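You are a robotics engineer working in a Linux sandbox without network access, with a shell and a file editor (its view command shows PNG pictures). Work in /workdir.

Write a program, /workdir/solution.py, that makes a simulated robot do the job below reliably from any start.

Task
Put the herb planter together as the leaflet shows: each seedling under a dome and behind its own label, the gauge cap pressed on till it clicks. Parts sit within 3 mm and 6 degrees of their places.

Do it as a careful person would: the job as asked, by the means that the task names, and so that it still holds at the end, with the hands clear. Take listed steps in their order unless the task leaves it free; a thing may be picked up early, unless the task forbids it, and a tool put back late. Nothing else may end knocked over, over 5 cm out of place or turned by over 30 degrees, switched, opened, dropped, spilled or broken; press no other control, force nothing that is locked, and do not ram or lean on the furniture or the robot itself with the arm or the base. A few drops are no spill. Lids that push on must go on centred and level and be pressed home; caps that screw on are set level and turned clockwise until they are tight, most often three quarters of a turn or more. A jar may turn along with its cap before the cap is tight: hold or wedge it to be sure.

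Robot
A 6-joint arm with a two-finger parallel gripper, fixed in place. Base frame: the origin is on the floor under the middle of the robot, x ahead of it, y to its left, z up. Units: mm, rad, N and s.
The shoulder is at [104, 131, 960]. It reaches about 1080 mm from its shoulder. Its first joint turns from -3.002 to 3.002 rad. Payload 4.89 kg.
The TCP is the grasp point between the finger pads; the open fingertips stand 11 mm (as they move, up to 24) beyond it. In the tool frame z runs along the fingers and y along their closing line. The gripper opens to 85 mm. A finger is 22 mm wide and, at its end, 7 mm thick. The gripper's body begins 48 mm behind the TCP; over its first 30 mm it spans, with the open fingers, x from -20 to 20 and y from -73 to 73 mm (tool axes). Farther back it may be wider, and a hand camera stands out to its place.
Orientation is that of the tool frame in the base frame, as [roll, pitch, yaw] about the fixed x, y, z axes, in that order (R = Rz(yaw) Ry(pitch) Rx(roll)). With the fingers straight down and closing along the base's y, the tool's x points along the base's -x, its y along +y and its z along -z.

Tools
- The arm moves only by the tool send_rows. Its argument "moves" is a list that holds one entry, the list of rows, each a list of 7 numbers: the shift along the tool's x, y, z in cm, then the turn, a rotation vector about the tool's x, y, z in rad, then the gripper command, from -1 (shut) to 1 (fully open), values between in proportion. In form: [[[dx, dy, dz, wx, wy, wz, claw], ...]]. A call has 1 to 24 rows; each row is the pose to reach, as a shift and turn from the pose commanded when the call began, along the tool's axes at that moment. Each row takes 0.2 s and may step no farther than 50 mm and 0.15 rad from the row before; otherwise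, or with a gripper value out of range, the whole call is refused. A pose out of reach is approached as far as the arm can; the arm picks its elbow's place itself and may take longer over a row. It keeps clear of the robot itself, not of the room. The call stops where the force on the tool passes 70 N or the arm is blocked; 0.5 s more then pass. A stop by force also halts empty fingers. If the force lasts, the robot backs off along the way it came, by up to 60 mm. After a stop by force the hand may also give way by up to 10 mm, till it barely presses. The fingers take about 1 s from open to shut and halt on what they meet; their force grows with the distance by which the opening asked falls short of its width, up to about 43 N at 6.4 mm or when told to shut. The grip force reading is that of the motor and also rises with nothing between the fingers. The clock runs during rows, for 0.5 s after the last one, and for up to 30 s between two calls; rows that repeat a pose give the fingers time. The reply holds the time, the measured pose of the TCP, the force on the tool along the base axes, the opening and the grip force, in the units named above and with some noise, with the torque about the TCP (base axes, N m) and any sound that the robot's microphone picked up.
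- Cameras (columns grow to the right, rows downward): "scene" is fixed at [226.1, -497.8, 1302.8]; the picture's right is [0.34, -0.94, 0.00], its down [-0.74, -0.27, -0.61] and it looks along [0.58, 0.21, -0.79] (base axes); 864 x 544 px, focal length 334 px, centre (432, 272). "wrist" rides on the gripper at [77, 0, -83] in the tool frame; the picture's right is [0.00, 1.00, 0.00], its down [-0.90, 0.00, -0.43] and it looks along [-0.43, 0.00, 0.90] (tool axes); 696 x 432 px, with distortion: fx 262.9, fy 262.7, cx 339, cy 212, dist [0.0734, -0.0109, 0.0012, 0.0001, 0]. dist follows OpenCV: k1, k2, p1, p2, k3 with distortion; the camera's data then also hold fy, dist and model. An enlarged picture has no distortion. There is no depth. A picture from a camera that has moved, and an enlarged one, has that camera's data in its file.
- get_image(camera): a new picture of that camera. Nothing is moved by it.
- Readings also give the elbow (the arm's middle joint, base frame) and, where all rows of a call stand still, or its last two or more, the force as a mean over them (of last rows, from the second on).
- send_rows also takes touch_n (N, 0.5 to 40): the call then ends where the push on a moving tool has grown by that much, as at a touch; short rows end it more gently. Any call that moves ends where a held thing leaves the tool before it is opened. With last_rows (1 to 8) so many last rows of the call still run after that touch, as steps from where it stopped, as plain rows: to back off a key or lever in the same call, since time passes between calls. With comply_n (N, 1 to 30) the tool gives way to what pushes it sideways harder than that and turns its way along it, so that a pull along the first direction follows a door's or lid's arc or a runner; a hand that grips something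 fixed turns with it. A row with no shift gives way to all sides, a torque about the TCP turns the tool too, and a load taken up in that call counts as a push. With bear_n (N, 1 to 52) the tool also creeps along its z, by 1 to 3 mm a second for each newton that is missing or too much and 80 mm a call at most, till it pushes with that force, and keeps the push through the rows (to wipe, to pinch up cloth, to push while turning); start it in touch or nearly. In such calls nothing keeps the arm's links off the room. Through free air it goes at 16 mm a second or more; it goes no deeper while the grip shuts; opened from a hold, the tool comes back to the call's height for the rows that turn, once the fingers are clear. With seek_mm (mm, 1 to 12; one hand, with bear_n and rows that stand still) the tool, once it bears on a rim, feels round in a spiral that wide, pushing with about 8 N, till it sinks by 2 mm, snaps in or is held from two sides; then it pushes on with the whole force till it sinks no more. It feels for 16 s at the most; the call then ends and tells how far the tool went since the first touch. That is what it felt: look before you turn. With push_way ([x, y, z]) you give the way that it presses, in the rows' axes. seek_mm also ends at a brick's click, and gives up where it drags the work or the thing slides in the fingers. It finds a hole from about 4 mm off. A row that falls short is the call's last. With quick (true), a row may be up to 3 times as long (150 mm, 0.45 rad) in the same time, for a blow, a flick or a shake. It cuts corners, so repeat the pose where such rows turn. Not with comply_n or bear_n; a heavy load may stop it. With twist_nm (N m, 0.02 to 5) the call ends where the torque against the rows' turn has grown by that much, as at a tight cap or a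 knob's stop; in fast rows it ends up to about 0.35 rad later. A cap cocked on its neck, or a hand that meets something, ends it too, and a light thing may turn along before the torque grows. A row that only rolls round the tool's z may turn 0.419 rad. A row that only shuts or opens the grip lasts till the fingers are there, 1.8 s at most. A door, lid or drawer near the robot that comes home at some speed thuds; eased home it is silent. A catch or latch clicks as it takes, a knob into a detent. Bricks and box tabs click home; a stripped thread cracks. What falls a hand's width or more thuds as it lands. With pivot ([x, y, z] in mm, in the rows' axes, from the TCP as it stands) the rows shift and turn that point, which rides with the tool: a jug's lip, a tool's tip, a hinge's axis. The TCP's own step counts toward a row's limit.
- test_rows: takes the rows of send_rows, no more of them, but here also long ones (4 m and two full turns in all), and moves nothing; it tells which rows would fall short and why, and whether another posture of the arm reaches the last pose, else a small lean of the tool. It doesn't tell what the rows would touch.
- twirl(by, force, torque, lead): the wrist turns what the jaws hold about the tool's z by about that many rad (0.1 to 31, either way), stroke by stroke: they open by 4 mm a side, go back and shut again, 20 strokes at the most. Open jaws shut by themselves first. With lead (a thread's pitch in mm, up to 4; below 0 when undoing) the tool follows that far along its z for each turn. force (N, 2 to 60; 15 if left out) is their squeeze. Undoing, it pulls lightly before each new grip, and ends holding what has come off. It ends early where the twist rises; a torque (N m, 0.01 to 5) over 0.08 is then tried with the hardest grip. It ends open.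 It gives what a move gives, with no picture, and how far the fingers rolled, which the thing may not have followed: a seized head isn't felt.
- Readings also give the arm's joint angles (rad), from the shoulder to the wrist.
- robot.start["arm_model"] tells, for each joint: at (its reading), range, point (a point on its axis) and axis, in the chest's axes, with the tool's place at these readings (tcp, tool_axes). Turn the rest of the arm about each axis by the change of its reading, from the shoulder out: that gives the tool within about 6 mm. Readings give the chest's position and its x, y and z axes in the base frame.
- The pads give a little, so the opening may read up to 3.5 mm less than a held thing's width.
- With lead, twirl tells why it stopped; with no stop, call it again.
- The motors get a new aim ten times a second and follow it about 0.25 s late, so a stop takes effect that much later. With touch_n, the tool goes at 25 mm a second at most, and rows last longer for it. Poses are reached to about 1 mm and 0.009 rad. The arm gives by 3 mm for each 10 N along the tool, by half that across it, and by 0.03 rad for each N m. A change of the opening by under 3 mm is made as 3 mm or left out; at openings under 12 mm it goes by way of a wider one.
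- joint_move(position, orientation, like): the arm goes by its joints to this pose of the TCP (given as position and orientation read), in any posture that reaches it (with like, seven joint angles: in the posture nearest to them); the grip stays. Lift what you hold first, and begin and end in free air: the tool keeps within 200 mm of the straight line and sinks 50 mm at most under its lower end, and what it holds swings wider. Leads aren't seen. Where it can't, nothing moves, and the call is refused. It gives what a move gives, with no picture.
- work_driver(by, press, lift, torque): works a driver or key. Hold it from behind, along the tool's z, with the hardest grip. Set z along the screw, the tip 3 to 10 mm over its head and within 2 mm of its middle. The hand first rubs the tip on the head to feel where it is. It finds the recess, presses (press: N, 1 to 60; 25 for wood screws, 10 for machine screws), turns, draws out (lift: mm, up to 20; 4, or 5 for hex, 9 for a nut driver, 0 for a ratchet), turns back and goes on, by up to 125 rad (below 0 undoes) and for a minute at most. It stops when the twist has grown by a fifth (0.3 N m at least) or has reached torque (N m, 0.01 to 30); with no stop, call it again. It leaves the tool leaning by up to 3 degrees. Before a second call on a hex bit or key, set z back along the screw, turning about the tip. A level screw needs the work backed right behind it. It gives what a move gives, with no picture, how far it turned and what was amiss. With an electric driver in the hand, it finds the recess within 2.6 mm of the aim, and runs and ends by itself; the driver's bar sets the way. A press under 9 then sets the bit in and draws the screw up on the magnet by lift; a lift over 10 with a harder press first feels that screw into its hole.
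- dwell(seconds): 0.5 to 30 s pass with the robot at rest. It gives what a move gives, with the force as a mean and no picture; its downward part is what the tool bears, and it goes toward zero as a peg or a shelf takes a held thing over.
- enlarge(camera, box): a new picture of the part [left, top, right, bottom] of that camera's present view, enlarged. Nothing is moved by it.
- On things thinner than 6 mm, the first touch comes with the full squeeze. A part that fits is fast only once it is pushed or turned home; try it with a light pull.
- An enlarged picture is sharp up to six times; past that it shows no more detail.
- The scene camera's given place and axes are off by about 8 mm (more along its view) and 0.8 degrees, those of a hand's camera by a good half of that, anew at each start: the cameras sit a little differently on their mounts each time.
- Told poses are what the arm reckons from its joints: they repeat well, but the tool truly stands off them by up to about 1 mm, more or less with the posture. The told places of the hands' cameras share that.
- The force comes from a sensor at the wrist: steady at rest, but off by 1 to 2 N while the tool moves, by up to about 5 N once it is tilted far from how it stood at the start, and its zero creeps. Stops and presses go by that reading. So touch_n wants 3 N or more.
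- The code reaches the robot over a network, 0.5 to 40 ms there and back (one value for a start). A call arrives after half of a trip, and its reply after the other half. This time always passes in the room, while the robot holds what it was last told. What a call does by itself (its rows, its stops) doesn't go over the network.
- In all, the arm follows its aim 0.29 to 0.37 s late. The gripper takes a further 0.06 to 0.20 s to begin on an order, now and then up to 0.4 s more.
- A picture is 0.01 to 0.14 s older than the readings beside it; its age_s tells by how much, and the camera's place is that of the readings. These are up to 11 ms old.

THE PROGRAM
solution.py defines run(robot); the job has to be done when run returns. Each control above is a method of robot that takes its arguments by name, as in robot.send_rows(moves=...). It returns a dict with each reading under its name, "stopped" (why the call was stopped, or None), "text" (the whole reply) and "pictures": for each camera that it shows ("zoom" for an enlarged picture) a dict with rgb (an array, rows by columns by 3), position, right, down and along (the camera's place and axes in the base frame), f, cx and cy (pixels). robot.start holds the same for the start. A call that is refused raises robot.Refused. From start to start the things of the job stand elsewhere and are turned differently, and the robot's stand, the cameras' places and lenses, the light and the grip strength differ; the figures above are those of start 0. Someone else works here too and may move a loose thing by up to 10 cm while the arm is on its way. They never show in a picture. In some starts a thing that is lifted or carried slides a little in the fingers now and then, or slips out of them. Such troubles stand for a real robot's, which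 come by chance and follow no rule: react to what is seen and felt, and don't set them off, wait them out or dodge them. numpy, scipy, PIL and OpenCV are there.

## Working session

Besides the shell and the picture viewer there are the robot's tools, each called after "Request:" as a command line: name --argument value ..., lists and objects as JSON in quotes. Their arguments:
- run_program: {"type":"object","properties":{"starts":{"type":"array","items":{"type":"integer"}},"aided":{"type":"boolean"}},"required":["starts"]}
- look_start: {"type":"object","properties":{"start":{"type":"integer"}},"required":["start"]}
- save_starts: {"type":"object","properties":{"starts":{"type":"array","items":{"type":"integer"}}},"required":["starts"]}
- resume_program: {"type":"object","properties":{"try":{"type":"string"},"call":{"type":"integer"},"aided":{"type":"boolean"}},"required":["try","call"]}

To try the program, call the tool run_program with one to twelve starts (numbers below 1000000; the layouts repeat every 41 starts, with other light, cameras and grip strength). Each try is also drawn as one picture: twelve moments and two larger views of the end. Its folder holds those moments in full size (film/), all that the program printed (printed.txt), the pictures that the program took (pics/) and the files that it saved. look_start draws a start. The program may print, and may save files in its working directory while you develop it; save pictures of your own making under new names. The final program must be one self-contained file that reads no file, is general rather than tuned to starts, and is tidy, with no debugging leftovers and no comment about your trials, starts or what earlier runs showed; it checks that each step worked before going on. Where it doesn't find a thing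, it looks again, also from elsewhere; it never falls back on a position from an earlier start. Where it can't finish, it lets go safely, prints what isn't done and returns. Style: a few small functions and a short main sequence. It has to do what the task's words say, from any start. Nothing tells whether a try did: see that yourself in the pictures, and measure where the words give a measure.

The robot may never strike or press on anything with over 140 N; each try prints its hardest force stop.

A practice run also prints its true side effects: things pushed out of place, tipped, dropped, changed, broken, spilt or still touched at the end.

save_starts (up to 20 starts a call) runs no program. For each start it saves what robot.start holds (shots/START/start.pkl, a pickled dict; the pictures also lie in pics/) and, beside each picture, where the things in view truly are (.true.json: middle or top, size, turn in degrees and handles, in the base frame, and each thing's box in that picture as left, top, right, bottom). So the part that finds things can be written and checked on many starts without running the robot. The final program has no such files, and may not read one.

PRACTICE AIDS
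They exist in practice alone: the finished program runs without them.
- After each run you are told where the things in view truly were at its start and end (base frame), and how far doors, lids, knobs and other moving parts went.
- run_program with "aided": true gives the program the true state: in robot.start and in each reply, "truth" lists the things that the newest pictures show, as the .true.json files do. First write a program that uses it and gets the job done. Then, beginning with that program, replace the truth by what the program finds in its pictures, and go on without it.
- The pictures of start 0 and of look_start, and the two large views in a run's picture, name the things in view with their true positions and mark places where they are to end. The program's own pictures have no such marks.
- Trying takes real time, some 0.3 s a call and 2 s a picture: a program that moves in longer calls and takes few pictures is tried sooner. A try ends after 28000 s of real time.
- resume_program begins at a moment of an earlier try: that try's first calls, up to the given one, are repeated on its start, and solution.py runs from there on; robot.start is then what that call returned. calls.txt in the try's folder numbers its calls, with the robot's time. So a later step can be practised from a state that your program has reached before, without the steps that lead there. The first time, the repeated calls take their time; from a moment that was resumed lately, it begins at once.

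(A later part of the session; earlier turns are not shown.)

```bash
cd /workdir && ls && wc -l src/* && cat build.sh res.sh exp.sh && cat src/a_geometry.py src/b_shapes.py
```

```text
build.sh
core.py
data.py
dump.py
ed.py
exp.sh
g1.py
g2.py
g3.py
g4.py
geo.py
lib0.py
lib1.py
lib2.py
mont.py
off.py
off2.py
off3.py
p1.py
pics
res.sh
runs
sheet.py
shots
solution.py
src
start0
t1.py
t2.py
tmp
vt.py
vt2.py
vt3.py
vt4.py
vt5.py
vt6.py
   73 src/a_geometry.py
  244 src/b_shapes.py
  101 src/c_arm.py
   56 src/collect.py
  316 src/d_vision.py
  110 src/e_plan.py
  233 src/f_bench.py
  289 src/g_job.py
  144 src/z_debug.py
 1566 total
cat src/a_geometry.py src/b_shapes.py src/c_arm.py src/d_vision.py src/e_plan.py src/f_bench.py src/g_job.py > core.py
if [ "$1" = final ]; then cp core.py solution.py; else cat core.py src/z_debug.py > solution.py; fi
sh build.sh; (echo -n "_STATE = "; cat runs/$1/state_$2.txt; echo) >> solution.py
sh res.sh $1 $2; cat $3 >> solution.py
"""Assembles the herb planter in the leaflet's order, guided by the hand camera and by touch.

Lengths are in mm and poses are 4x4 matrices. A part's frame has its origin in the middle of its
foot and z up. The planter's frame has x toward the gauge and y toward the back.
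"""
import re
from collections import Counter
from contextlib import suppress
from dataclasses import dataclass, replace
from itertools import cycle, product

import cv2
import numpy as np
from numpy.linalg import inv, norm
from scipy.linalg import block_diag
from scipy.ndimage import maximum_filter
from scipy.optimize import least_squares
from scipy.spatial.transform import Rotation

X, Y, Z = np.eye(3)
DEG = np.pi / 180


class Trouble(Exception):
    """A step could not be done."""


# ---------------------------------------------------------------- geometry

def frame(place=(0, 0, 0), turn=(0, 0, 0)):
    pose = np.eye(4)
    pose[:3, :3] = Rotation.from_rotvec(turn).as_matrix()
    pose[:3, 3] = place
    return pose


def spin(angle):
    return frame(turn=angle * Z)


def shifted(pose, by):
    return frame(by) @ pose


def apply(pose, points):
    return points @ pose[:3, :3].T + pose[:3, 3]


def unit(v):
    return v / np.maximum(norm(v, axis=-1, keepdims=True), 1e-9)


def turn_of(pose):
    return Rotation.from_matrix(pose[:3, :3]).as_rotvec()


def heading(v):
    return np.arctan2(v[1], v[0])


def wrap(angle):
    return (angle + np.pi) % (2 * np.pi) - np.pi


def facing(pose, back):
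    """The pose, or the same turned by half a turn, whichever has its y that way."""
    return pose @ spin(np.pi * (pose[:3, 1] @ back < 0))


def leaning(tilt):
    """The tool pointing down, its camera toward +x and its fingers leaning that way by tilt."""
    return frame(turn=np.pi * X) @ frame(turn=tilt * Y)



# ---------------------------------------------------------------- shapes

def ring(z, radius, x=0.0, y=0.0):
    """A level circle as an array of (point, direction) pairs."""
    angle = np.linspace(0, 2 * np.pi, int(20 + radius), endpoint=False)[:, None]
    out = np.cos(angle) * X + np.sin(angle) * Y
    return np.stack([(x, y, z) + radius * out, np.cross(Z, out)], axis=1)


def line(start, end):
    way = np.subtract(end, start)
    count = int(2.2 * np.sqrt(norm(way)))
    points = start + way * (np.arange(count)[:, None] + 0.5) / count
    return np.stack([points, np.tile(unit(way), (count, 1))], axis=1)


def loop(*corners):
    return np.vstack([line(a, b) for a, b in zip(corners, corners[1:] + corners[:1])])


def rectangle(x0, x1, y0, y1, z):
    return loop((x0, y0, z), (x1, y0, z), (x1, y1, z), (x0, y1, z))


def signed_distance(excess):
    return norm(np.maximum(excess, 0), axis=0) + np.minimum(np.max(excess, axis=0), 0)


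@dataclass
class Cone:
    z0: float
    r0: float
    z1: float
    r1: float
    colour: str = ""
    bore: float = -1e3
    outlined: bool = True

    def __post_init__(self):
        radius = max(self.r0, self.r1)
        self.low, self.high = (-radius, -radius, self.z0), (radius, radius, self.z1)

    def distance(self, points):
        r, z = np.hypot(points[..., 0], points[..., 1]), points[..., 2]
        radius = np.interp(z, (self.z0, self.z1), (self.r0, self.r1))
        return signed_distance(np.stack([np.maximum(r - radius, self.bore - r), np.maximum(self.z0 - z, z - self.z1)]))

    def skin(self):
        shares = np.linspace(0.15, 0.85, 2 + int((self.z1 - self.z0) / 15))
        rings = [ring(self.z0 + t * (self.z1 - self.z0), self.r0 + t * (self.r1 - self.r0)) for t in shares]
        rings += [ring(z, (max(self.bore, 0) + r) / 2) for z, r in ((self.z0, self.r0), (self.z1, self.r1))]
        return np.vstack(rings)[::2, 0]

    def outline(self, eye):
        """The two straight edges that show from the eye."""
        radius = self.r0 + (self.r1 - self.r0) * (eye[2] - self.z0) / (self.z1 - self.z0)
        if not self.outlined or abs(radius) > 0.8 * norm(eye[:2]):
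            return []
        sides = [spin(heading(eye) + sign * np.arccos(radius / norm(eye[:2])))[:3, 0] for sign in (1, -1)]
        return [line(self.r0 * side + self.z0 * Z, self.r1 * side + self.z1 * Z) for side in sides]


@dataclass
class Box:
    low: tuple
    high: tuple
    colour: str = ""

    def distance(self, points):
        return signed_distance(np.moveaxis(np.maximum(self.low - points, points - self.high), -1, 0))

    def skin(self):
        faces = []
        for axis in range(3):
            marks = [np.linspace(a, b, 2 * int(np.sqrt(b - a) / 1.7 + 1) + 1)[1::2] for a, b in zip(self.low, self.high)]
            marks[axis] = self.low[axis], self.high[axis]
            faces += product(*marks)
        return np.array(faces, float)

    def corners(self):
        return np.array(list(product(*zip(self.low, self.high))), float)

    def outline(self, eye):
        return []


@dataclass
class Grip:
    """A way to hold a part: from `foot` upward over `length`, where it is `width` thick.

    The hand comes `wide` open, leaning by one of the `tilts` and turned by one of the `turns`, with
    the pads at most `deepest` past the part's axis. It feels its way `sink` further down and goes
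    through the `closing` openings. A `soft` part is held so lightly that the fingers cannot feel it.
    """
    foot: tuple
    length: float
    width: float
    wide: float
    closing: tuple = (0,)
    slack: float = 8
    tilts: range = range(0, 91, 5)
    turns: range = range(0, 360, 10)
    deepest: float = np.inf
    sink: float = 0
    soft: bool = False

    def holds(self, reading):
        firm = reading["finger_force"] > 1.5 and 0.5 * self.width < reading["gripper_width"] < self.width + 3.5
        return firm or self.soft


@dataclass(eq=False)
class Shape:
    """A kind of thing: the poses it `rests` in as laid out, and those it `falls` into."""
    name: str
    colour: str
    solids: list
    edges: list = ()
    rests: list = ()
    grips: list = ()
    holder: "Shape" = None
    falls: list = ()

    def __post_init__(self):
        self.round = isinstance(self.solids[0], Cone)
        self.skin = np.vstack([solid.skin() for solid in self.solids])
        self.hull = np.vstack([self.skin] + [solid.corners() for solid in self.solids if isinstance(solid, Box)])
        self.paint = np.vstack([solid.skin() for solid in self.solids if solid.colour == self.colour])
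        self.middle = (self.skin.min(axis=0) + self.skin.max(axis=0)) / 2
        self.size = norm(self.skin - self.middle, axis=1).max()


@dataclass(eq=False)
class Thing:
    shape: Shape
    pose: np.ndarray
    match: float = 0

    @property
    def middle(self):
        return apply(self.pose, self.shape.middle)

    @property
    def upright(self):
        return self.pose[2, 2] > 0.8

    @property
    def in_holder(self):
        return self.shape.holder and self.upright and abs(self.pose[2, 3] - self.shape.rests[0][2, 3]) < 3

    def distance(self, points):
        local = apply(inv(self.pose), points)
        return np.min([solid.distance(local) for solid in self.shape.solids], axis=0)


TABLE = 740.0
FLIP = frame(turn=np.pi * X)
POT_XS, HOLE_Y, GAUGE_X, SLOT_Y = (-104, -32, 40), 14, 108, -37


def standing(height=0):
    return frame((TABLE + height) * Z)


def lying(z0, r0, z1, r1):
    """The pose in which two rings of a round part lie on the table, its top toward +x."""
    slope = np.arctan2(r1 - r0, z1 - z0)
    return frame((TABLE + r0 * np.cos(slope) - z0 * np.sin(slope)) * Z, (np.pi / 2 - slope) * Y)


def gentle_grip(squeeze, tilts):
    """Closes on a seedling in the hand's smallest steps, then stays still for the fingers to settle."""
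    closing = squeeze + 6.2, squeeze + 3.1, *[squeeze] * 4
    return Grip((0, 0, 45), 15, 31, 50, closing, slack=11, tilts=tilts, soft=True)


def seedling(name, colour, crown):
    """A root plug under a crown. Upright pads meet a broad crown before they meet the plug."""
    grips = [gentle_grip(31.7 if crown.r0 > 10 else 30.3, range(0, 26, 5)), gentle_grip(30.3, range(30, 91, 5))]
    return Shape(name, colour, [Cone(0, 11.5, 59.5, 16.1), crown], [ring(59.5, 16.1), ring(0, 11.5)],
                 [standing(5)], grips, PLUG_SOCKET, falls=[lying(0, 11.5, 59.5, 16.1)])


def label(name, colour):
    """A plate on a stem, lettered toward -y. It is held by its faces or, lying flat, by its edges."""
    edges = [loop((-23, y, 24), (23, y, 24), (23, y, 48), (-23, y, 48)) for y in (-1.5, 1.5)]
    edges += [line((x, y, 4), (x, y, 24)) for x, y in product((-6, 6), (-1.5, 1.5))]
    edges += [line((side * x, -1.5, z), (side * x, 1.5, z)) for side in (1, -1) for x, z in ((6, 0), (23, 24), (23, 48))]
    grips = [Grip((0, 0, 30), 18, 2.7, 22, slack=11, turns=range(0, 360, 180)),
             Grip((0, 0, 20), 30, 46, 56, tilts=range(50, 91, 5), turns=range(90, 360, 180), deepest=-0.5, sink=2.5)]
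    flat = [standing(1.5) @ frame(turn=90 * DEG * Y) @ spin(side * 90 * DEG) for side in (1, -1)]
    return Shape(name, colour, [Box((-23, -1.5, 24), (23, 1.5, 48), colour), Box((-6, -1.5, 0), (6, 1.5, 24), colour)],
                 edges, [standing(10)], grips, LABEL_SOCKET, falls=flat)


PLUG_SOCKET = Shape("socket", "", [Cone(0, 18.7, 22.3, 18.7, bore=15.6)], [ring(22.3, 15.6), ring(22.3, 18.7), ring(0, 19)])
GAUGE_SOCKET = Shape("socket", "", [Cone(-1, 11, 23, 11)])
LABEL_SOCKET = Shape("socket", "", [Box((-8, -3, -1), (8, 3, 17))])
TRAY = Shape("tray", "clear", [Box((-105, -29, 0), (105, 29, 5), "clear")]
             + [Box((x - 17, -17, 5), (x + 17, 17, 27), "clear") for x in (-72, 0, 72)])
BOARD = Shape("board", "clear", [Box((-115, -15, 0), (115, 75, 10), "clear"), Box((-107, -6, 10), (107, 6, 24), "clear")]
              + [Box((x - r, 56 - r, 10), (x + r, 56 + r, 34), "clear") for x, r in ((-40, 14), (40, 10))])
TROUGH = Shape("trough", "sage",
               [Box((-150, -60, 0), (150, 60, 6), "sage")]
               + [Box((-150, y, 6), (150, y + 4, 69.2), "sage") for y in (-60, 56)]
               + [Box((x, -60, 6), (x + 4, 60, 69.2), "sage") for x in (-150, 146)],
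               [rectangle(-150, 150, -60, 60, 69.2), rectangle(-146, 146, -56, 56, 69.2)],
               [standing()])
DECK = Shape("deck", "white",
             [Box((-143, -53, 0), (143, 53, 5), "white"), Box((-133.7, -44, 5), (69.7, -30, 20), "white")],
             [rectangle(-143, 143, -53, 53, 5), ring(5, 10.65, GAUGE_X, HOLE_Y)]
             + [ring(5, 21.2, x, HOLE_Y) for x in POT_XS]
             + [rectangle(x - 6.85, x + 6.85, SLOT_Y - 3.6, SLOT_Y + 3.6, 20) for x in POT_XS],
             [standing()], [Grip((-5, SLOT_Y, 8), 12, 14.1, 34, slack=5, turns=range(0, 360, 180))])
LEAFLET = Shape("leaflet", "white", [Box((-210, 0, 0), (210, 3, 305), "white"), Box((-210, 3, 50), (210, 90, 200), "clear")],
                [line((-210, 0, 0), (210, 0, 0))] + [line((x, 0, 0), (x, 0, 200)) for x in (-210, 210)],
                [frame((TABLE + 3) * Z, -30 * DEG * X)])
POT = Shape("pot", "clay",
            [Cone(0, 16, 46.6, 20.5, "clay"), Cone(46.6, 26.85, 50, 26.85, "clay", 17.35, outlined=False),
             Cone(46.6, 26.85, 57.9, 26.9, "clay", 24.9)],
            [ring(57.9, 26.9), ring(57.9, 25.3), ring(46.6, 26.85), ring(50, 17.35), ring(0, 16)],
            [standing()], [Grip((0, 0, 46), 11, 52, 72, closing=(48,), slack=6)],
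            falls=[lying(0, 16, 46.6, 26.85), standing(58) @ FLIP])
SEEDLINGS = [seedling("basil seedling", "leaf", Cone(72, 14, 88, 8, "leaf", outlined=False)),
             seedling("purple basil seedling", "purple", Cone(72, 14, 88, 8, "purple", outlined=False)),
             seedling("chive seedling", "blade", Cone(62, 5, 94, 9, "blade", outlined=False))]
TUBE = Shape("gauge tube", "blue", [Cone(0, 7, 4, 10, "blue"), Cone(4, 10, 88, 10, "blue", 6.5)],
             [ring(88, 10), ring(88, 8), ring(0, 7)],
             [standing(10)], [Grip((0, 0, 64), 24, 19.5, 40)], GAUGE_SOCKET, falls=[lying(0, 10, 88, 10)])
FLOAT = Shape("gauge float", "red", [Cone(0, 5.5, 30, 5.5), Cone(30, 2, 90.7, 2), Cone(90.7, 5.5, 105.2, 5.5, "red")],
              [ring(105.2, 5.5), ring(90.7, 5.5), ring(30, 5.5)],
              [standing(10)], [Grip((0, 0, 89), 17, 10.8, 32, deepest=3.5)], GAUGE_SOCKET, falls=[lying(0, 5.5, 105, 5.5)])
CAP = Shape("gauge cap", "blue",
            [Cone(0, 13, 10.7, 13, "blue"), Cone(10.7, 10.5, 49.7, 10.5, "clear"), Cone(49.7, 10.5, 53.3, 10.1, "blue", outlined=False)],
            [ring(0, 13), ring(10.7, 13), ring(49.7, 10.5), ring(53.3, 10.1)],
            [standing(), lying(0, 13, 54, 10.5)], [Grip((0, 0, 20), 34, 20.7, 42)], falls=[standing(53.3) @ FLIP])
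DOME = Shape("dome", "white",
             [Cone(0, 23.65, 55.6, 23.65, "clear"), Cone(55.6, 23.65, 64.6, 7.3, "clear", outlined=False),
              Cone(64.6, 7.3, 74, 7.4, "white")],
             [ring(55.6, 23.65), ring(0, 23.65), ring(64.6, 7.3), ring(74, 7.4)],
             [standing()], [Grip((0, 0, 65.5), 9.5, 15.3, 36)], falls=[lying(0, 23.65, 55.6, 23.65)])
LABELS = [label("basil label", "green"), label("purple basil label", "purple"), label("chive label", "yellow")]
```

```bash
cd /workdir && cat src/c_arm.py src/d_vision.py
```

```text
# ---------------------------------------------------------------- the arm

BASE = np.array([60.0, 0.0, 960.0])
UPPER_ARM, FOREARM, WRIST_ASIDE, WRIST_LINK, HAND_LENGTH = 425.0, 392.0, 133.5, 100.0, 242.0


@dataclass
class Posture:
    swing: float
    roll: float
    reachable: bool
    balls: np.ndarray


def posture(tool):
    """The first and last joint angles at a tool pose, and balls that cover wrist and forearm."""
    along = tool[:3, 2]
    wrist = tool[:3, 3] - HAND_LENGTH * along - BASE
    swing = heading(wrist) - np.arcsin(min(1, WRIST_ASIDE / norm(wrist[:2])))
    out = np.array([np.cos(swing), np.sin(swing), 0])
    aside = np.cross(Z, out)
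    link = unit(np.cross(along, aside))
    roll = np.arctan2(np.cross(-link, tool[:3, 0]) @ along, -link @ tool[:3, 0])
    knuckle = wrist - WRIST_LINK * link - WRIST_ASIDE * aside
    span = norm(knuckle)
    bend = np.arccos(np.clip((UPPER_ARM**2 + span**2 - FOREARM**2) / (2 * UPPER_ARM * span), -1, 1))
    rise = np.arctan2(knuckle[2], knuckle @ out) + bend
    elbow = UPPER_ARM * (np.cos(rise) * out + np.sin(rise) * Z)
    centres = np.vstack([np.linspace(elbow, knuckle, 6), np.linspace(knuckle, wrist - WRIST_LINK * link, 3),
                         wrist, wrist + 50 * along]) + BASE
    reachable = 240 < span < UPPER_ARM + FOREARM - 6 and abs(roll) < 2.93 and abs(along @ aside) < 0.9
    return Posture(swing, roll, reachable, np.column_stack([centres, np.full(len(centres), 55)]))


def glide(start, end, step, turn_step=0.14):
    """Poses on the straight way from start to end, turning the way round that the last joint allows."""
    a, b = posture(start), posture(end)
    quat = Rotation.from_matrix((end @ inv(start))[:3, :3]).as_quat()
    wanted = (b.swing - a.swing) - (b.roll - a.roll)
    twist = wanted + wrap(2 * np.arctan2(quat[2], quat[3]) - wanted)
    lean = turn_of(inv(spin(twist) @ start) @ end)
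    way = end[:3, 3] - start[:3, 3]
    count = int(max(1, np.ceil(norm(way) / step), np.ceil(np.hypot(twist, norm(lean)) * 1.05 / turn_step)))
    poses = []
    for t in np.arange(1, count + 1) / count:
        pose = spin(twist * t) @ start @ frame(turn=lean * t)
        pose[:3, 3] = start[:3, 3] + way * t
        poses.append(pose)
    return poses


class Arm:
    """Sends absolute poses as rows and keeps track of the pose last commanded."""

    def __init__(self, robot):
        self.robot = robot
        self.reading = robot.start
        self.aim = self.pose
        self.opening = self.width
        self.free_moves = 1
        self.clicked = False

    @property
    def pose(self):
        return frame(self.reading["position"], Rotation.from_euler("xyz", self.reading["orientation"]).as_rotvec())

    @property
    def width(self):
        return self.reading["gripper_width"]

    def send(self, poses, **options):
        """Runs through the poses; False if the robot stopped on the way."""
        claw = float(np.clip(self.opening / 42.5 - 1, -1, 1))
        for first in range(0, len(poses), 20):
            steps = [inv(self.aim) @ pose for pose in poses[first:first + 20]]
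            rows = [[*map(float, step[:3, 3] / 10), *map(float, turn_of(step)), claw] for step in steps]
            try:
                self.reading = self.robot.send_rows(moves=[rows], **options)
            except self.robot.Refused as refusal:
                raise Trouble(f"a move was refused: {refusal}") from refusal
            self.aim = self.aim @ steps[-1]
            self.clicked |= bool(re.search("heard:.*(snap|click)", self.reading["text"]))
            if self.reading["stopped"]:
                self.aim, self.free_moves = self.pose, 1
                return False
        return True

    def move(self, target, step=40, **options):
        """Goes straight to the target in rows of that length; False if it did not get there."""
        if not self.send(glide(self.aim, target, step) + [target], **options):
            return False
        miss = inv(self.aim) @ self.pose
        self.free_moves = self.free_moves + 1 if norm(miss[:3, 3]) < 4 else 1
        self.aim = self.aim @ frame(miss[:3, 3] / self.free_moves, turn_of(miss) / self.free_moves)
        return self.free_moves > 1

    def grip(self, opening):
        self.opening = opening
        self.send([self.aim])



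# ---------------------------------------------------------------- vision

# For each colour: its hue, how far the hue may stray, and the ranges of saturation and brightness.
COLOURS = {"sage": (145, 50, 0.05, 0.7, 0.1, 9), "clay": (13, 10, 0.5, 9, 0.05, 9), "red": (2, 13, 0.45, 9, 0.2, 9),
           "blue": (214, 22, 0.22, 9, 0.05, 9), "green": (105, 35, 0.3, 9, 0.15, 9), "leaf": (100, 30, 0.3, 9, 0.33, 9),
           "blade": (110, 40, 0.3, 9, 0.04, 0.3), "purple": (300, 40, 0.22, 9, 0.08, 9),
           "yellow": (51, 9.5, 0.44, 9, 0.2, 9), "white": (0, 360, 0.001, 0.14, 0.55, 9)}


def ramp(excess, softness):
    return np.clip(0.5 + excess / softness, 0, 1)


def camera_pose(picture):
    return np.vstack([np.column_stack([picture[key] for key in ("right", "down", "along", "position")]), (0, 0, 0, 1)])


class View:
    """An enlarged picture, with maps of its edge directions and colours."""

    def __init__(self, picture, mount, blockers=()):
        self.told = camera_pose(picture)
        self.pose, self.blockers = self.told @ mount, list(blockers)
        self.focal, self.centre = picture["f"], np.array([picture["cx"], picture["cy"]]) - 0.5
        self.image = cv2.GaussianBlur(picture["rgb"].astype(np.float32), (0, 0), 0.8)
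        self.hsv = cv2.cvtColor(self.image / 255, cv2.COLOR_RGB2HSV)
        self.colours = {}
        log = np.log(cv2.GaussianBlur(self.image, (0, 0), 0.8) + 25)
        slope = cv2.Sobel(log, -1, 1, 0, scale=1 / 8) + 1j * cv2.Sobel(log, -1, 0, 1, scale=1 / 8)
        twice = (slope**2).sum(axis=2)
        self.edges = twice / (np.abs(twice) + 0.003)
        self.edges = self.edges * 0.6 + 0.4 * (blurred(self.edges.real, 2) + 1j * blurred(self.edges.imag, 2))

    def colour(self, name):
        """How well each pixel has that colour, from 0 to 1."""
        if name not in self.colours:
            hue, spread, palest, richest, darkest, lightest = COLOURS[name]
            h, s, v = np.moveaxis(self.hsv, 2, 0)
            self.colours[name] = (ramp(1 - abs((h - hue + 180) % 360 - 180) / spread, 0.6)
                                  * ramp((s + 0.002) / palest - 1, 0.45) * ramp(1 - s / richest, 0.8)
                                  * ramp(v / darkest - 1, 0.8) * ramp(1 - v / lightest, 0.6))
        return self.colours[name]

    def pixels(self, points):
        local = (points - self.pose[:3, 3]) @ self.pose[:3, :3]
        return local[..., :2] / np.maximum(local[..., 2:], 1) * self.focal + self.centre

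    def point(self, pixel, height):
        ray = self.pose[:3, :3] @ np.append((pixel - self.centre) / self.focal, 1)
        return self.pose[:3, 3] + ray * (height - self.pose[2, 3]) / ray[2]

    def holds(self, pixels, margin=0):
        return ((pixels > margin) & (pixels < np.array(self.image.shape[1::-1]) - 1 - margin)).all(axis=-1)

    def read(self, layer, pixels):
        inside = self.holds(pixels)
        columns, rows = np.moveaxis(np.round(pixels * inside[..., None]).astype(int), -1, 0)
        return layer[rows, columns] * inside


def blurred(layer, sigma):
    return cv2.GaussianBlur(np.ascontiguousarray(layer, np.float32), (0, 0), sigma)


def visible(points, eye, things):
    """Which points have nothing between them and the eye."""
    seen = np.ones(len(points), bool)
    for thing in things:
        if norm(np.cross(thing.middle - eye, unit(points - eye)), axis=1).min(initial=1e9) > thing.shape.size + 5:
            continue
        back = inv(thing.pose)
        starts = apply(back, points)
        rays = apply(back, eye) - starts + 1e-6
        for solid in (solid for solid in thing.shape.solids if solid.colour != "clear"):
            crossings = np.sort([(solid.low - starts) / rays, (solid.high - starts) / rays], axis=0)
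            enter, leave = crossings[0].max(axis=1).clip(0), crossings[1].min(axis=1).clip(None, 0.8)
            hit = np.nonzero(seen & (enter < leave))[0]
            inside = starts[hit] + np.linspace(enter[hit], leave[hit], 24)[..., None] * rays[hit]
            seen[hit] = solid.distance(inside).min(axis=0) > -0.15
    return seen


class Sight:
    """The edges and coloured points of a thing that a view should show, in the thing's frame."""

    def __init__(self, thing, view, others):
        shape, eye = thing.shape, view.pose[:3, 3]
        others = [other for other in view.blockers + others if other is not thing]
        self.view, self.colour = view, view.colour(shape.colour)
        whole = [thing, Thing(shape.holder, thing.pose)] if thing.in_holder else [thing]
        edges = np.vstack([edge for piece in whole for edge in piece.shape.edges]
                          + [edge for solid in shape.solids for edge in solid.outline(apply(inv(thing.pose), eye))])
        points, paint = apply(thing.pose, edges[:, 0]), apply(thing.pose, shape.paint)
        facing = visible(points, eye, whole) & (points[:, 2] > TABLE - 3)
        painted = visible(paint, eye, whole) & (thing.distance(paint + unit(eye - paint)) > 0.25)
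        self.edges = edges[facing & visible(points, eye, others)]
        self.paint = shape.paint[painted & visible(paint, eye, others)]
        self.shown = min(view.holds(view.pixels(apply(thing.pose, seen))).sum() / max(there.sum(), 1)
                         for seen, there in ((self.edges[:, 0], facing), (self.paint, painted)))

    def rate(self, poses):
        """For each pose, how well the edges and the colour match the picture, each up to 1."""
        def pixels(points):
            return self.view.pixels(points @ poses[:, :3, :3].transpose(0, 2, 1) + poses[:, None, :3, 3])

        def mean(values, at):
            return values.sum(axis=1) / np.maximum(self.view.holds(at).sum(axis=1), 0.6 * at.shape[1] + 4)

        at, paint = pixels(self.edges[:, 0]), pixels(self.paint)
        way = unit(pixels(self.edges.sum(axis=1)) - at) @ (1, -1j)
        edges = mean(-(self.view.read(self.view.edges, at) * way**2).real, at)
        return edges, mean(self.view.read(self.colour, paint), paint)

    def match(self, pose):
        edges, colour = np.clip(self.rate(pose[None]), 0, 1)[:, 0]
        return edges * ramp(colour - 0.2, 0.4)


def varied(thing, changes):
    """The thing's pose, shifted and turned about its middle by each row of changes."""
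    poses = np.tile(np.eye(4), (len(changes), 1, 1))
    poses[:, :3, :3] = Rotation.from_rotvec(changes[:, 3:]).as_matrix()
    poses[:, :3, 3] = changes[:, :3] + thing.middle - poses[:, :3, :3] @ thing.middle
    return poses @ thing.pose


def search(thing, sights, spread, rounds=6, caution=0.0):
    """Moves the thing to the best match that a narrowing random search finds; returns its rating."""
    noise = np.random.default_rng(0).normal
    best = np.zeros((1, len(spread)))
    for shrink in 0.55 ** np.arange(rounds):
        tries = np.vstack([best, np.repeat(best, 240 // len(best), axis=0) + shrink * noise(size=(240, len(spread)))])
        edges, colour = np.mean([sight.rate(varied(thing, tries @ spread)) for sight in sights], axis=0)
        ratings = edges + np.minimum(colour, 0.4) + 0.15 * colour - caution * norm(tries, axis=1)
        best = tries[np.argsort(-ratings)[:12]]
    thing.pose = varied(thing, best[:1] @ spread)[0]
    return ratings.max()


def edge_offsets(thing, sight, reach):
    """Finds each edge within reach (mm) in the picture.

    Returns the points, the ways across their edges, and the offsets found that way, all in mm.
    """
    view = sight.view
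    points = apply(thing.pose, sight.edges[:, 0])
    rays = points - view.pose[:3, 3]
    across = unit(np.cross(rays, sight.edges[:, 1] @ thing.pose[:3, :3].T))
    at = view.pixels(points)
    normal = unit(view.pixels(points + sight.edges[:, 1] @ thing.pose[:3, :3].T) - at)[:, ::-1] * (1, -1)
    scale = ((view.pixels(points + across) - at) * normal).sum(axis=1)
    window = max(2.5, reach * np.median(abs(scale)))
    steps = np.arange(-window - 1, window + 1.01, 0.5)
    track = at[:, None] + steps[:, None] * normal[:, None]
    sideways = normal[:, None, ::-1] * (2, -2)
    profile = sum(cv2.remap(view.image, (track + k * sideways).astype(np.float32), None, cv2.INTER_LINEAR)
                  for k in (-1, 0, 1))
    slope = norm(profile[:, 2:] - profile[:, :-2], axis=2)
    peak = (slope * np.exp(-0.5 * (steps[1:-1] / window) ** 2)).argmax(axis=1).clip(1, slope.shape[1] - 2)
    before, top, after = (slope[np.arange(len(peak)), peak + k] for k in (-1, 0, 1))
    found = (top > np.maximum(before, after)) & (top > 6) & view.holds(at, window + 4)
    offsets = steps[peak + 1] + 0.25 * (before - after) / np.minimum(before - 2 * top + after, -1e-6)
    return points[found], across[found], offsets[found] / scale[found]


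def refine(things, views, others, spread, mount_spread=np.zeros((6, 6)), reaches=(2.5, 1.5, 1, 0.6, 0.6)):
    """Fits the things' poses, and the camera's mount as far as it may vary, to the edges in the views."""
    spreads = block_diag(*[spread] * len(things), mount_spread)
    strayed = np.zeros(len(spreads))
    for reach in reaches:
        slopes, offsets = [np.zeros((0, len(spreads)))], [np.zeros(0)]
        for (k, thing), view in product(enumerate(things), views):
            sight = Sight(thing, view, others)
            if len(sight.edges):
                points, across, offset = edge_offsets(thing, sight, reach)
                slope = np.zeros((len(points), spreads.shape[1]))
                slope[:, 6 * k:6 * k + 6] = np.hstack([across, np.cross(points - thing.middle, across)])
                slope[:, -6:] = -np.hstack([across @ view.pose[:3, :3],
                                            np.cross(points - view.pose[:3, 3], across) @ view.pose[:3, :3]])
                slopes.append(slope @ spreads.T)
                offsets.append(offset)
        slopes, offsets, step = np.vstack(slopes), np.hstack(offsets), np.zeros(len(spreads))
        for _ in range(5):
            weighted = slopes.T / ((0.3 * reach) ** 2 + (offsets - slopes @ step) ** 2) / 8
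            step = np.linalg.solve(weighted @ slopes + np.eye(len(step)), weighted @ offsets - strayed)
        strayed += step
        *changes, mount_change = (step @ spreads).reshape(-1, 6)
        for thing, change in zip(things, changes):
            thing.pose = varied(thing, change[None])[0]
        for view in views:
            view.pose = view.pose @ frame(mount_change[:3], mount_change[3:])
    for thing in things:
        thing.match = np.mean([Sight(thing, view, others).match(thing.pose) for view in views])


def refit(thing, views, others, spread, rounds=4, caution=0.0):
    """Fits a thing to the views, starting from where it is thought to be; returns its match."""
    search(thing, [Sight(thing, view, others) for view in views], spread, rounds, caution)
    refine([thing], views, others, spread)
    return thing.match


def on_level(thing, shift, turn=None):
    """The spread of poses of a thing that may have slid and turned on its level."""
    turn = 0 if thing.shape.round and thing.upright else turn or shift / thing.shape.size / 2
    return np.diag([shift, shift, 0, 0, 0, turn])


def tumbled(thing):
    """The spread of poses of a thing that may lean on others."""
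    return np.diag([2 + 0.05 * thing.shape.size] * 3 + [min(0.12, 10 / thing.shape.size)] * 3)


def headings(shape, rest):
    """The resting pose turned every way that looks different, with the middle of its colour at the origin."""
    count = 1 if shape.round and abs(rest[2, 2]) > 0.8 else 24
    return [spin(2 * np.pi * k / count) @ shifted(rest, -apply(rest, shape.paint).mean(axis=0)) for k in range(count)]


def guesses(shape, view, rest):
    """Poses at which the shape's colour forms a patch like the shape's own, the likeliest first."""
    centre, poses = apply(rest, shape.paint).mean(axis=0), headings(shape, rest)
    middle = view.point(np.array(view.image.shape[1::-1]) / 2, centre[2])
    patches = np.array([view.pixels(middle + apply(pose, shape.paint)) - view.pixels(middle) for pose in poses])
    shrink = max(1, np.percentile(norm(patches, axis=2), 95) / 12)
    layer = cv2.resize(view.colour(shape.colour), None, fx=1 / shrink, fy=1 / shrink, interpolation=cv2.INTER_AREA)
    responses = []
    for patch in patches / shrink:
        kernel = np.histogram2d(*patch.T[::-1], bins=np.arange(-30.5, 31), density=True)[0]
        kernel = blurred(kernel, 1) - blurred(kernel, min(6, 1.3 * patch.std()))
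        responses.append(cv2.filter2D(layer, -1, kernel, borderType=cv2.BORDER_CONSTANT))
    responses = np.array(responses)
    peaks = (responses == maximum_filter(responses, (5, 9, 9), mode="wrap")) & (responses > max(0.04, responses.max() / 3))
    return [shifted(poses[k], view.point((np.array([column, row]) + 0.5) * shrink, centre[2]))
            for k, row, column in np.argwhere(peaks)[np.argsort(-responses[peaks])]]


def detect(shape, view, others, rests):
    """The things of that shape that the view shows in one of the resting poses."""
    found = []
    for rest in rests:
        spread = on_level(Thing(shape, rest), 2 + 0.06 * shape.size, 0.12)
        things = [Thing(shape, pose) for pose in guesses(shape, view, rest)]
        for thing in [t for t in things if all(other.distance(t.middle) > 8 for other in others)][:12]:
            if search(thing, [Sight(thing, view, others)], spread) > 0.5:
                refine([thing], [view], others, spread)
                found.append(thing)
    return distinct(found)


def distinct(things):
    """The things, best match first, without those that stand in the place of a better one."""
    kept = []
    for thing in sorted(things, key=lambda t: -t.match):
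        if thing.match > 0.12 and all(norm((thing.middle - k.middle)[:2]) > 0.6 * k.shape.size for k in kept):
            kept.append(thing)
    return kept


def stray_colour(shape, views, others, grid):
    """The spots in the grid where the views agree on the shape's colour and no known thing explains it."""
    votes, count = np.zeros((2, len(grid)))
    for view in views:
        scale = view.focal / (view.pose[2, 3] - TABLE)
        free = np.ones(view.image.shape[:2], np.float32)
        for thing in (other for other in others if other.shape not in (TROUGH, DECK, TRAY, BOARD)):
            outline = cv2.convexHull(view.pixels(apply(thing.pose, thing.shape.hull)).clip(-5e3, 5e3).astype(np.int32))
            cv2.polylines(cv2.fillConvexPoly(free, outline, 0), [outline], True, 0, int(10 * scale) + 1)
        layer, sigma, at = view.colour(shape.colour) * free, 0.5 * shape.paint.std(axis=0).mean() * scale, view.pixels(grid)
        votes += view.read(blurred(layer, sigma) - blurred(layer, 3 * sigma), at)
        count += view.read(free, at)
    scores, spots = votes / (count + 2), []
    while len(spots) < 5 and scores.max() > 0.02:
        near = norm(grid - grid[scores.argmax()], axis=1) < shape.size
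        spots.append(grid[near & (scores > 0.7 * scores.max())].mean(axis=0))
        scores[near] = 0
    return spots


def fit_anyhow(shape, spot, views, others, known=()):
    """The thing, standing, lying or leaning, that best matches the views and has its colour at the spot."""
    things = [Thing(shape, shifted(pose, spot)) for rest in (*shape.rests, *shape.falls) for pose in headings(shape, rest)]
    things.sort(key=lambda t: -search(t, [Sight(t, view, others) for view in views], tumbled(t), rounds=3))
    things = things[:5] + [Thing(shape, pose) for pose in known]
    for thing, scale in product(things, (1, 0.5)):
        refit(thing, views, others, scale * tumbled(thing))
    return max(things, key=lambda t: t.match - 0.05 * max(0, TABLE - 2 - apply(t.pose, shape.hull)[:, 2].min()))


def read_label(label, views):
    """Turns a label's model round if the face in view tells that its lettering is on the other side."""
    eyes = [apply(inv(label.pose), view.pose[:3, 3]) - label.shape.middle for view in views]
    eye, view = max(zip(eyes, views), key=lambda pair: abs(unit(pair[0])[1]))
    face = np.array(list(product(range(-16, 17), [1.5 * np.sign(eye[1])], range(30, 43))))
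    lettered = abs(view.read(view.edges, view.pixels(apply(label.pose, face)))).mean() > 0.12
    label.pose = label.pose @ spin(np.pi * (lettered == (eye[1] > 0)))


def fit_mount(views, sightings):
    """How the camera truly sits on the hand, from where one thing seems to lie in several views."""
    thing = Thing(sightings[0].shape, sightings[0].pose)
    points = thing.shape.skin
    pixels = [view.pixels(apply(seen.pose, points)) for view, seen in zip(views, sightings)]

    def errors(x):
        thing.pose = frame((x[6], x[7], TABLE), x[8] * Z)
        for view in views:
            view.pose = view.told @ frame(x[:3], x[3:6])
        return np.hstack([(view.pixels(apply(thing.pose, points)) - at).ravel() for view, at in zip(views, pixels)])

    guess = [*np.zeros(6), *thing.pose[:2, 3], heading(thing.pose[:3, 0])]
    errors(least_squares(errors, guess, x_scale="jac").x)
    refine([thing], views, [], np.diag([3, 3, 0.3, 0.002, 0.002, 0.03]), np.diag([3, 3, 3, 0.01, 0.01, 0.01]))
    return inv(views[0].told) @ views[0].pose, thing
```

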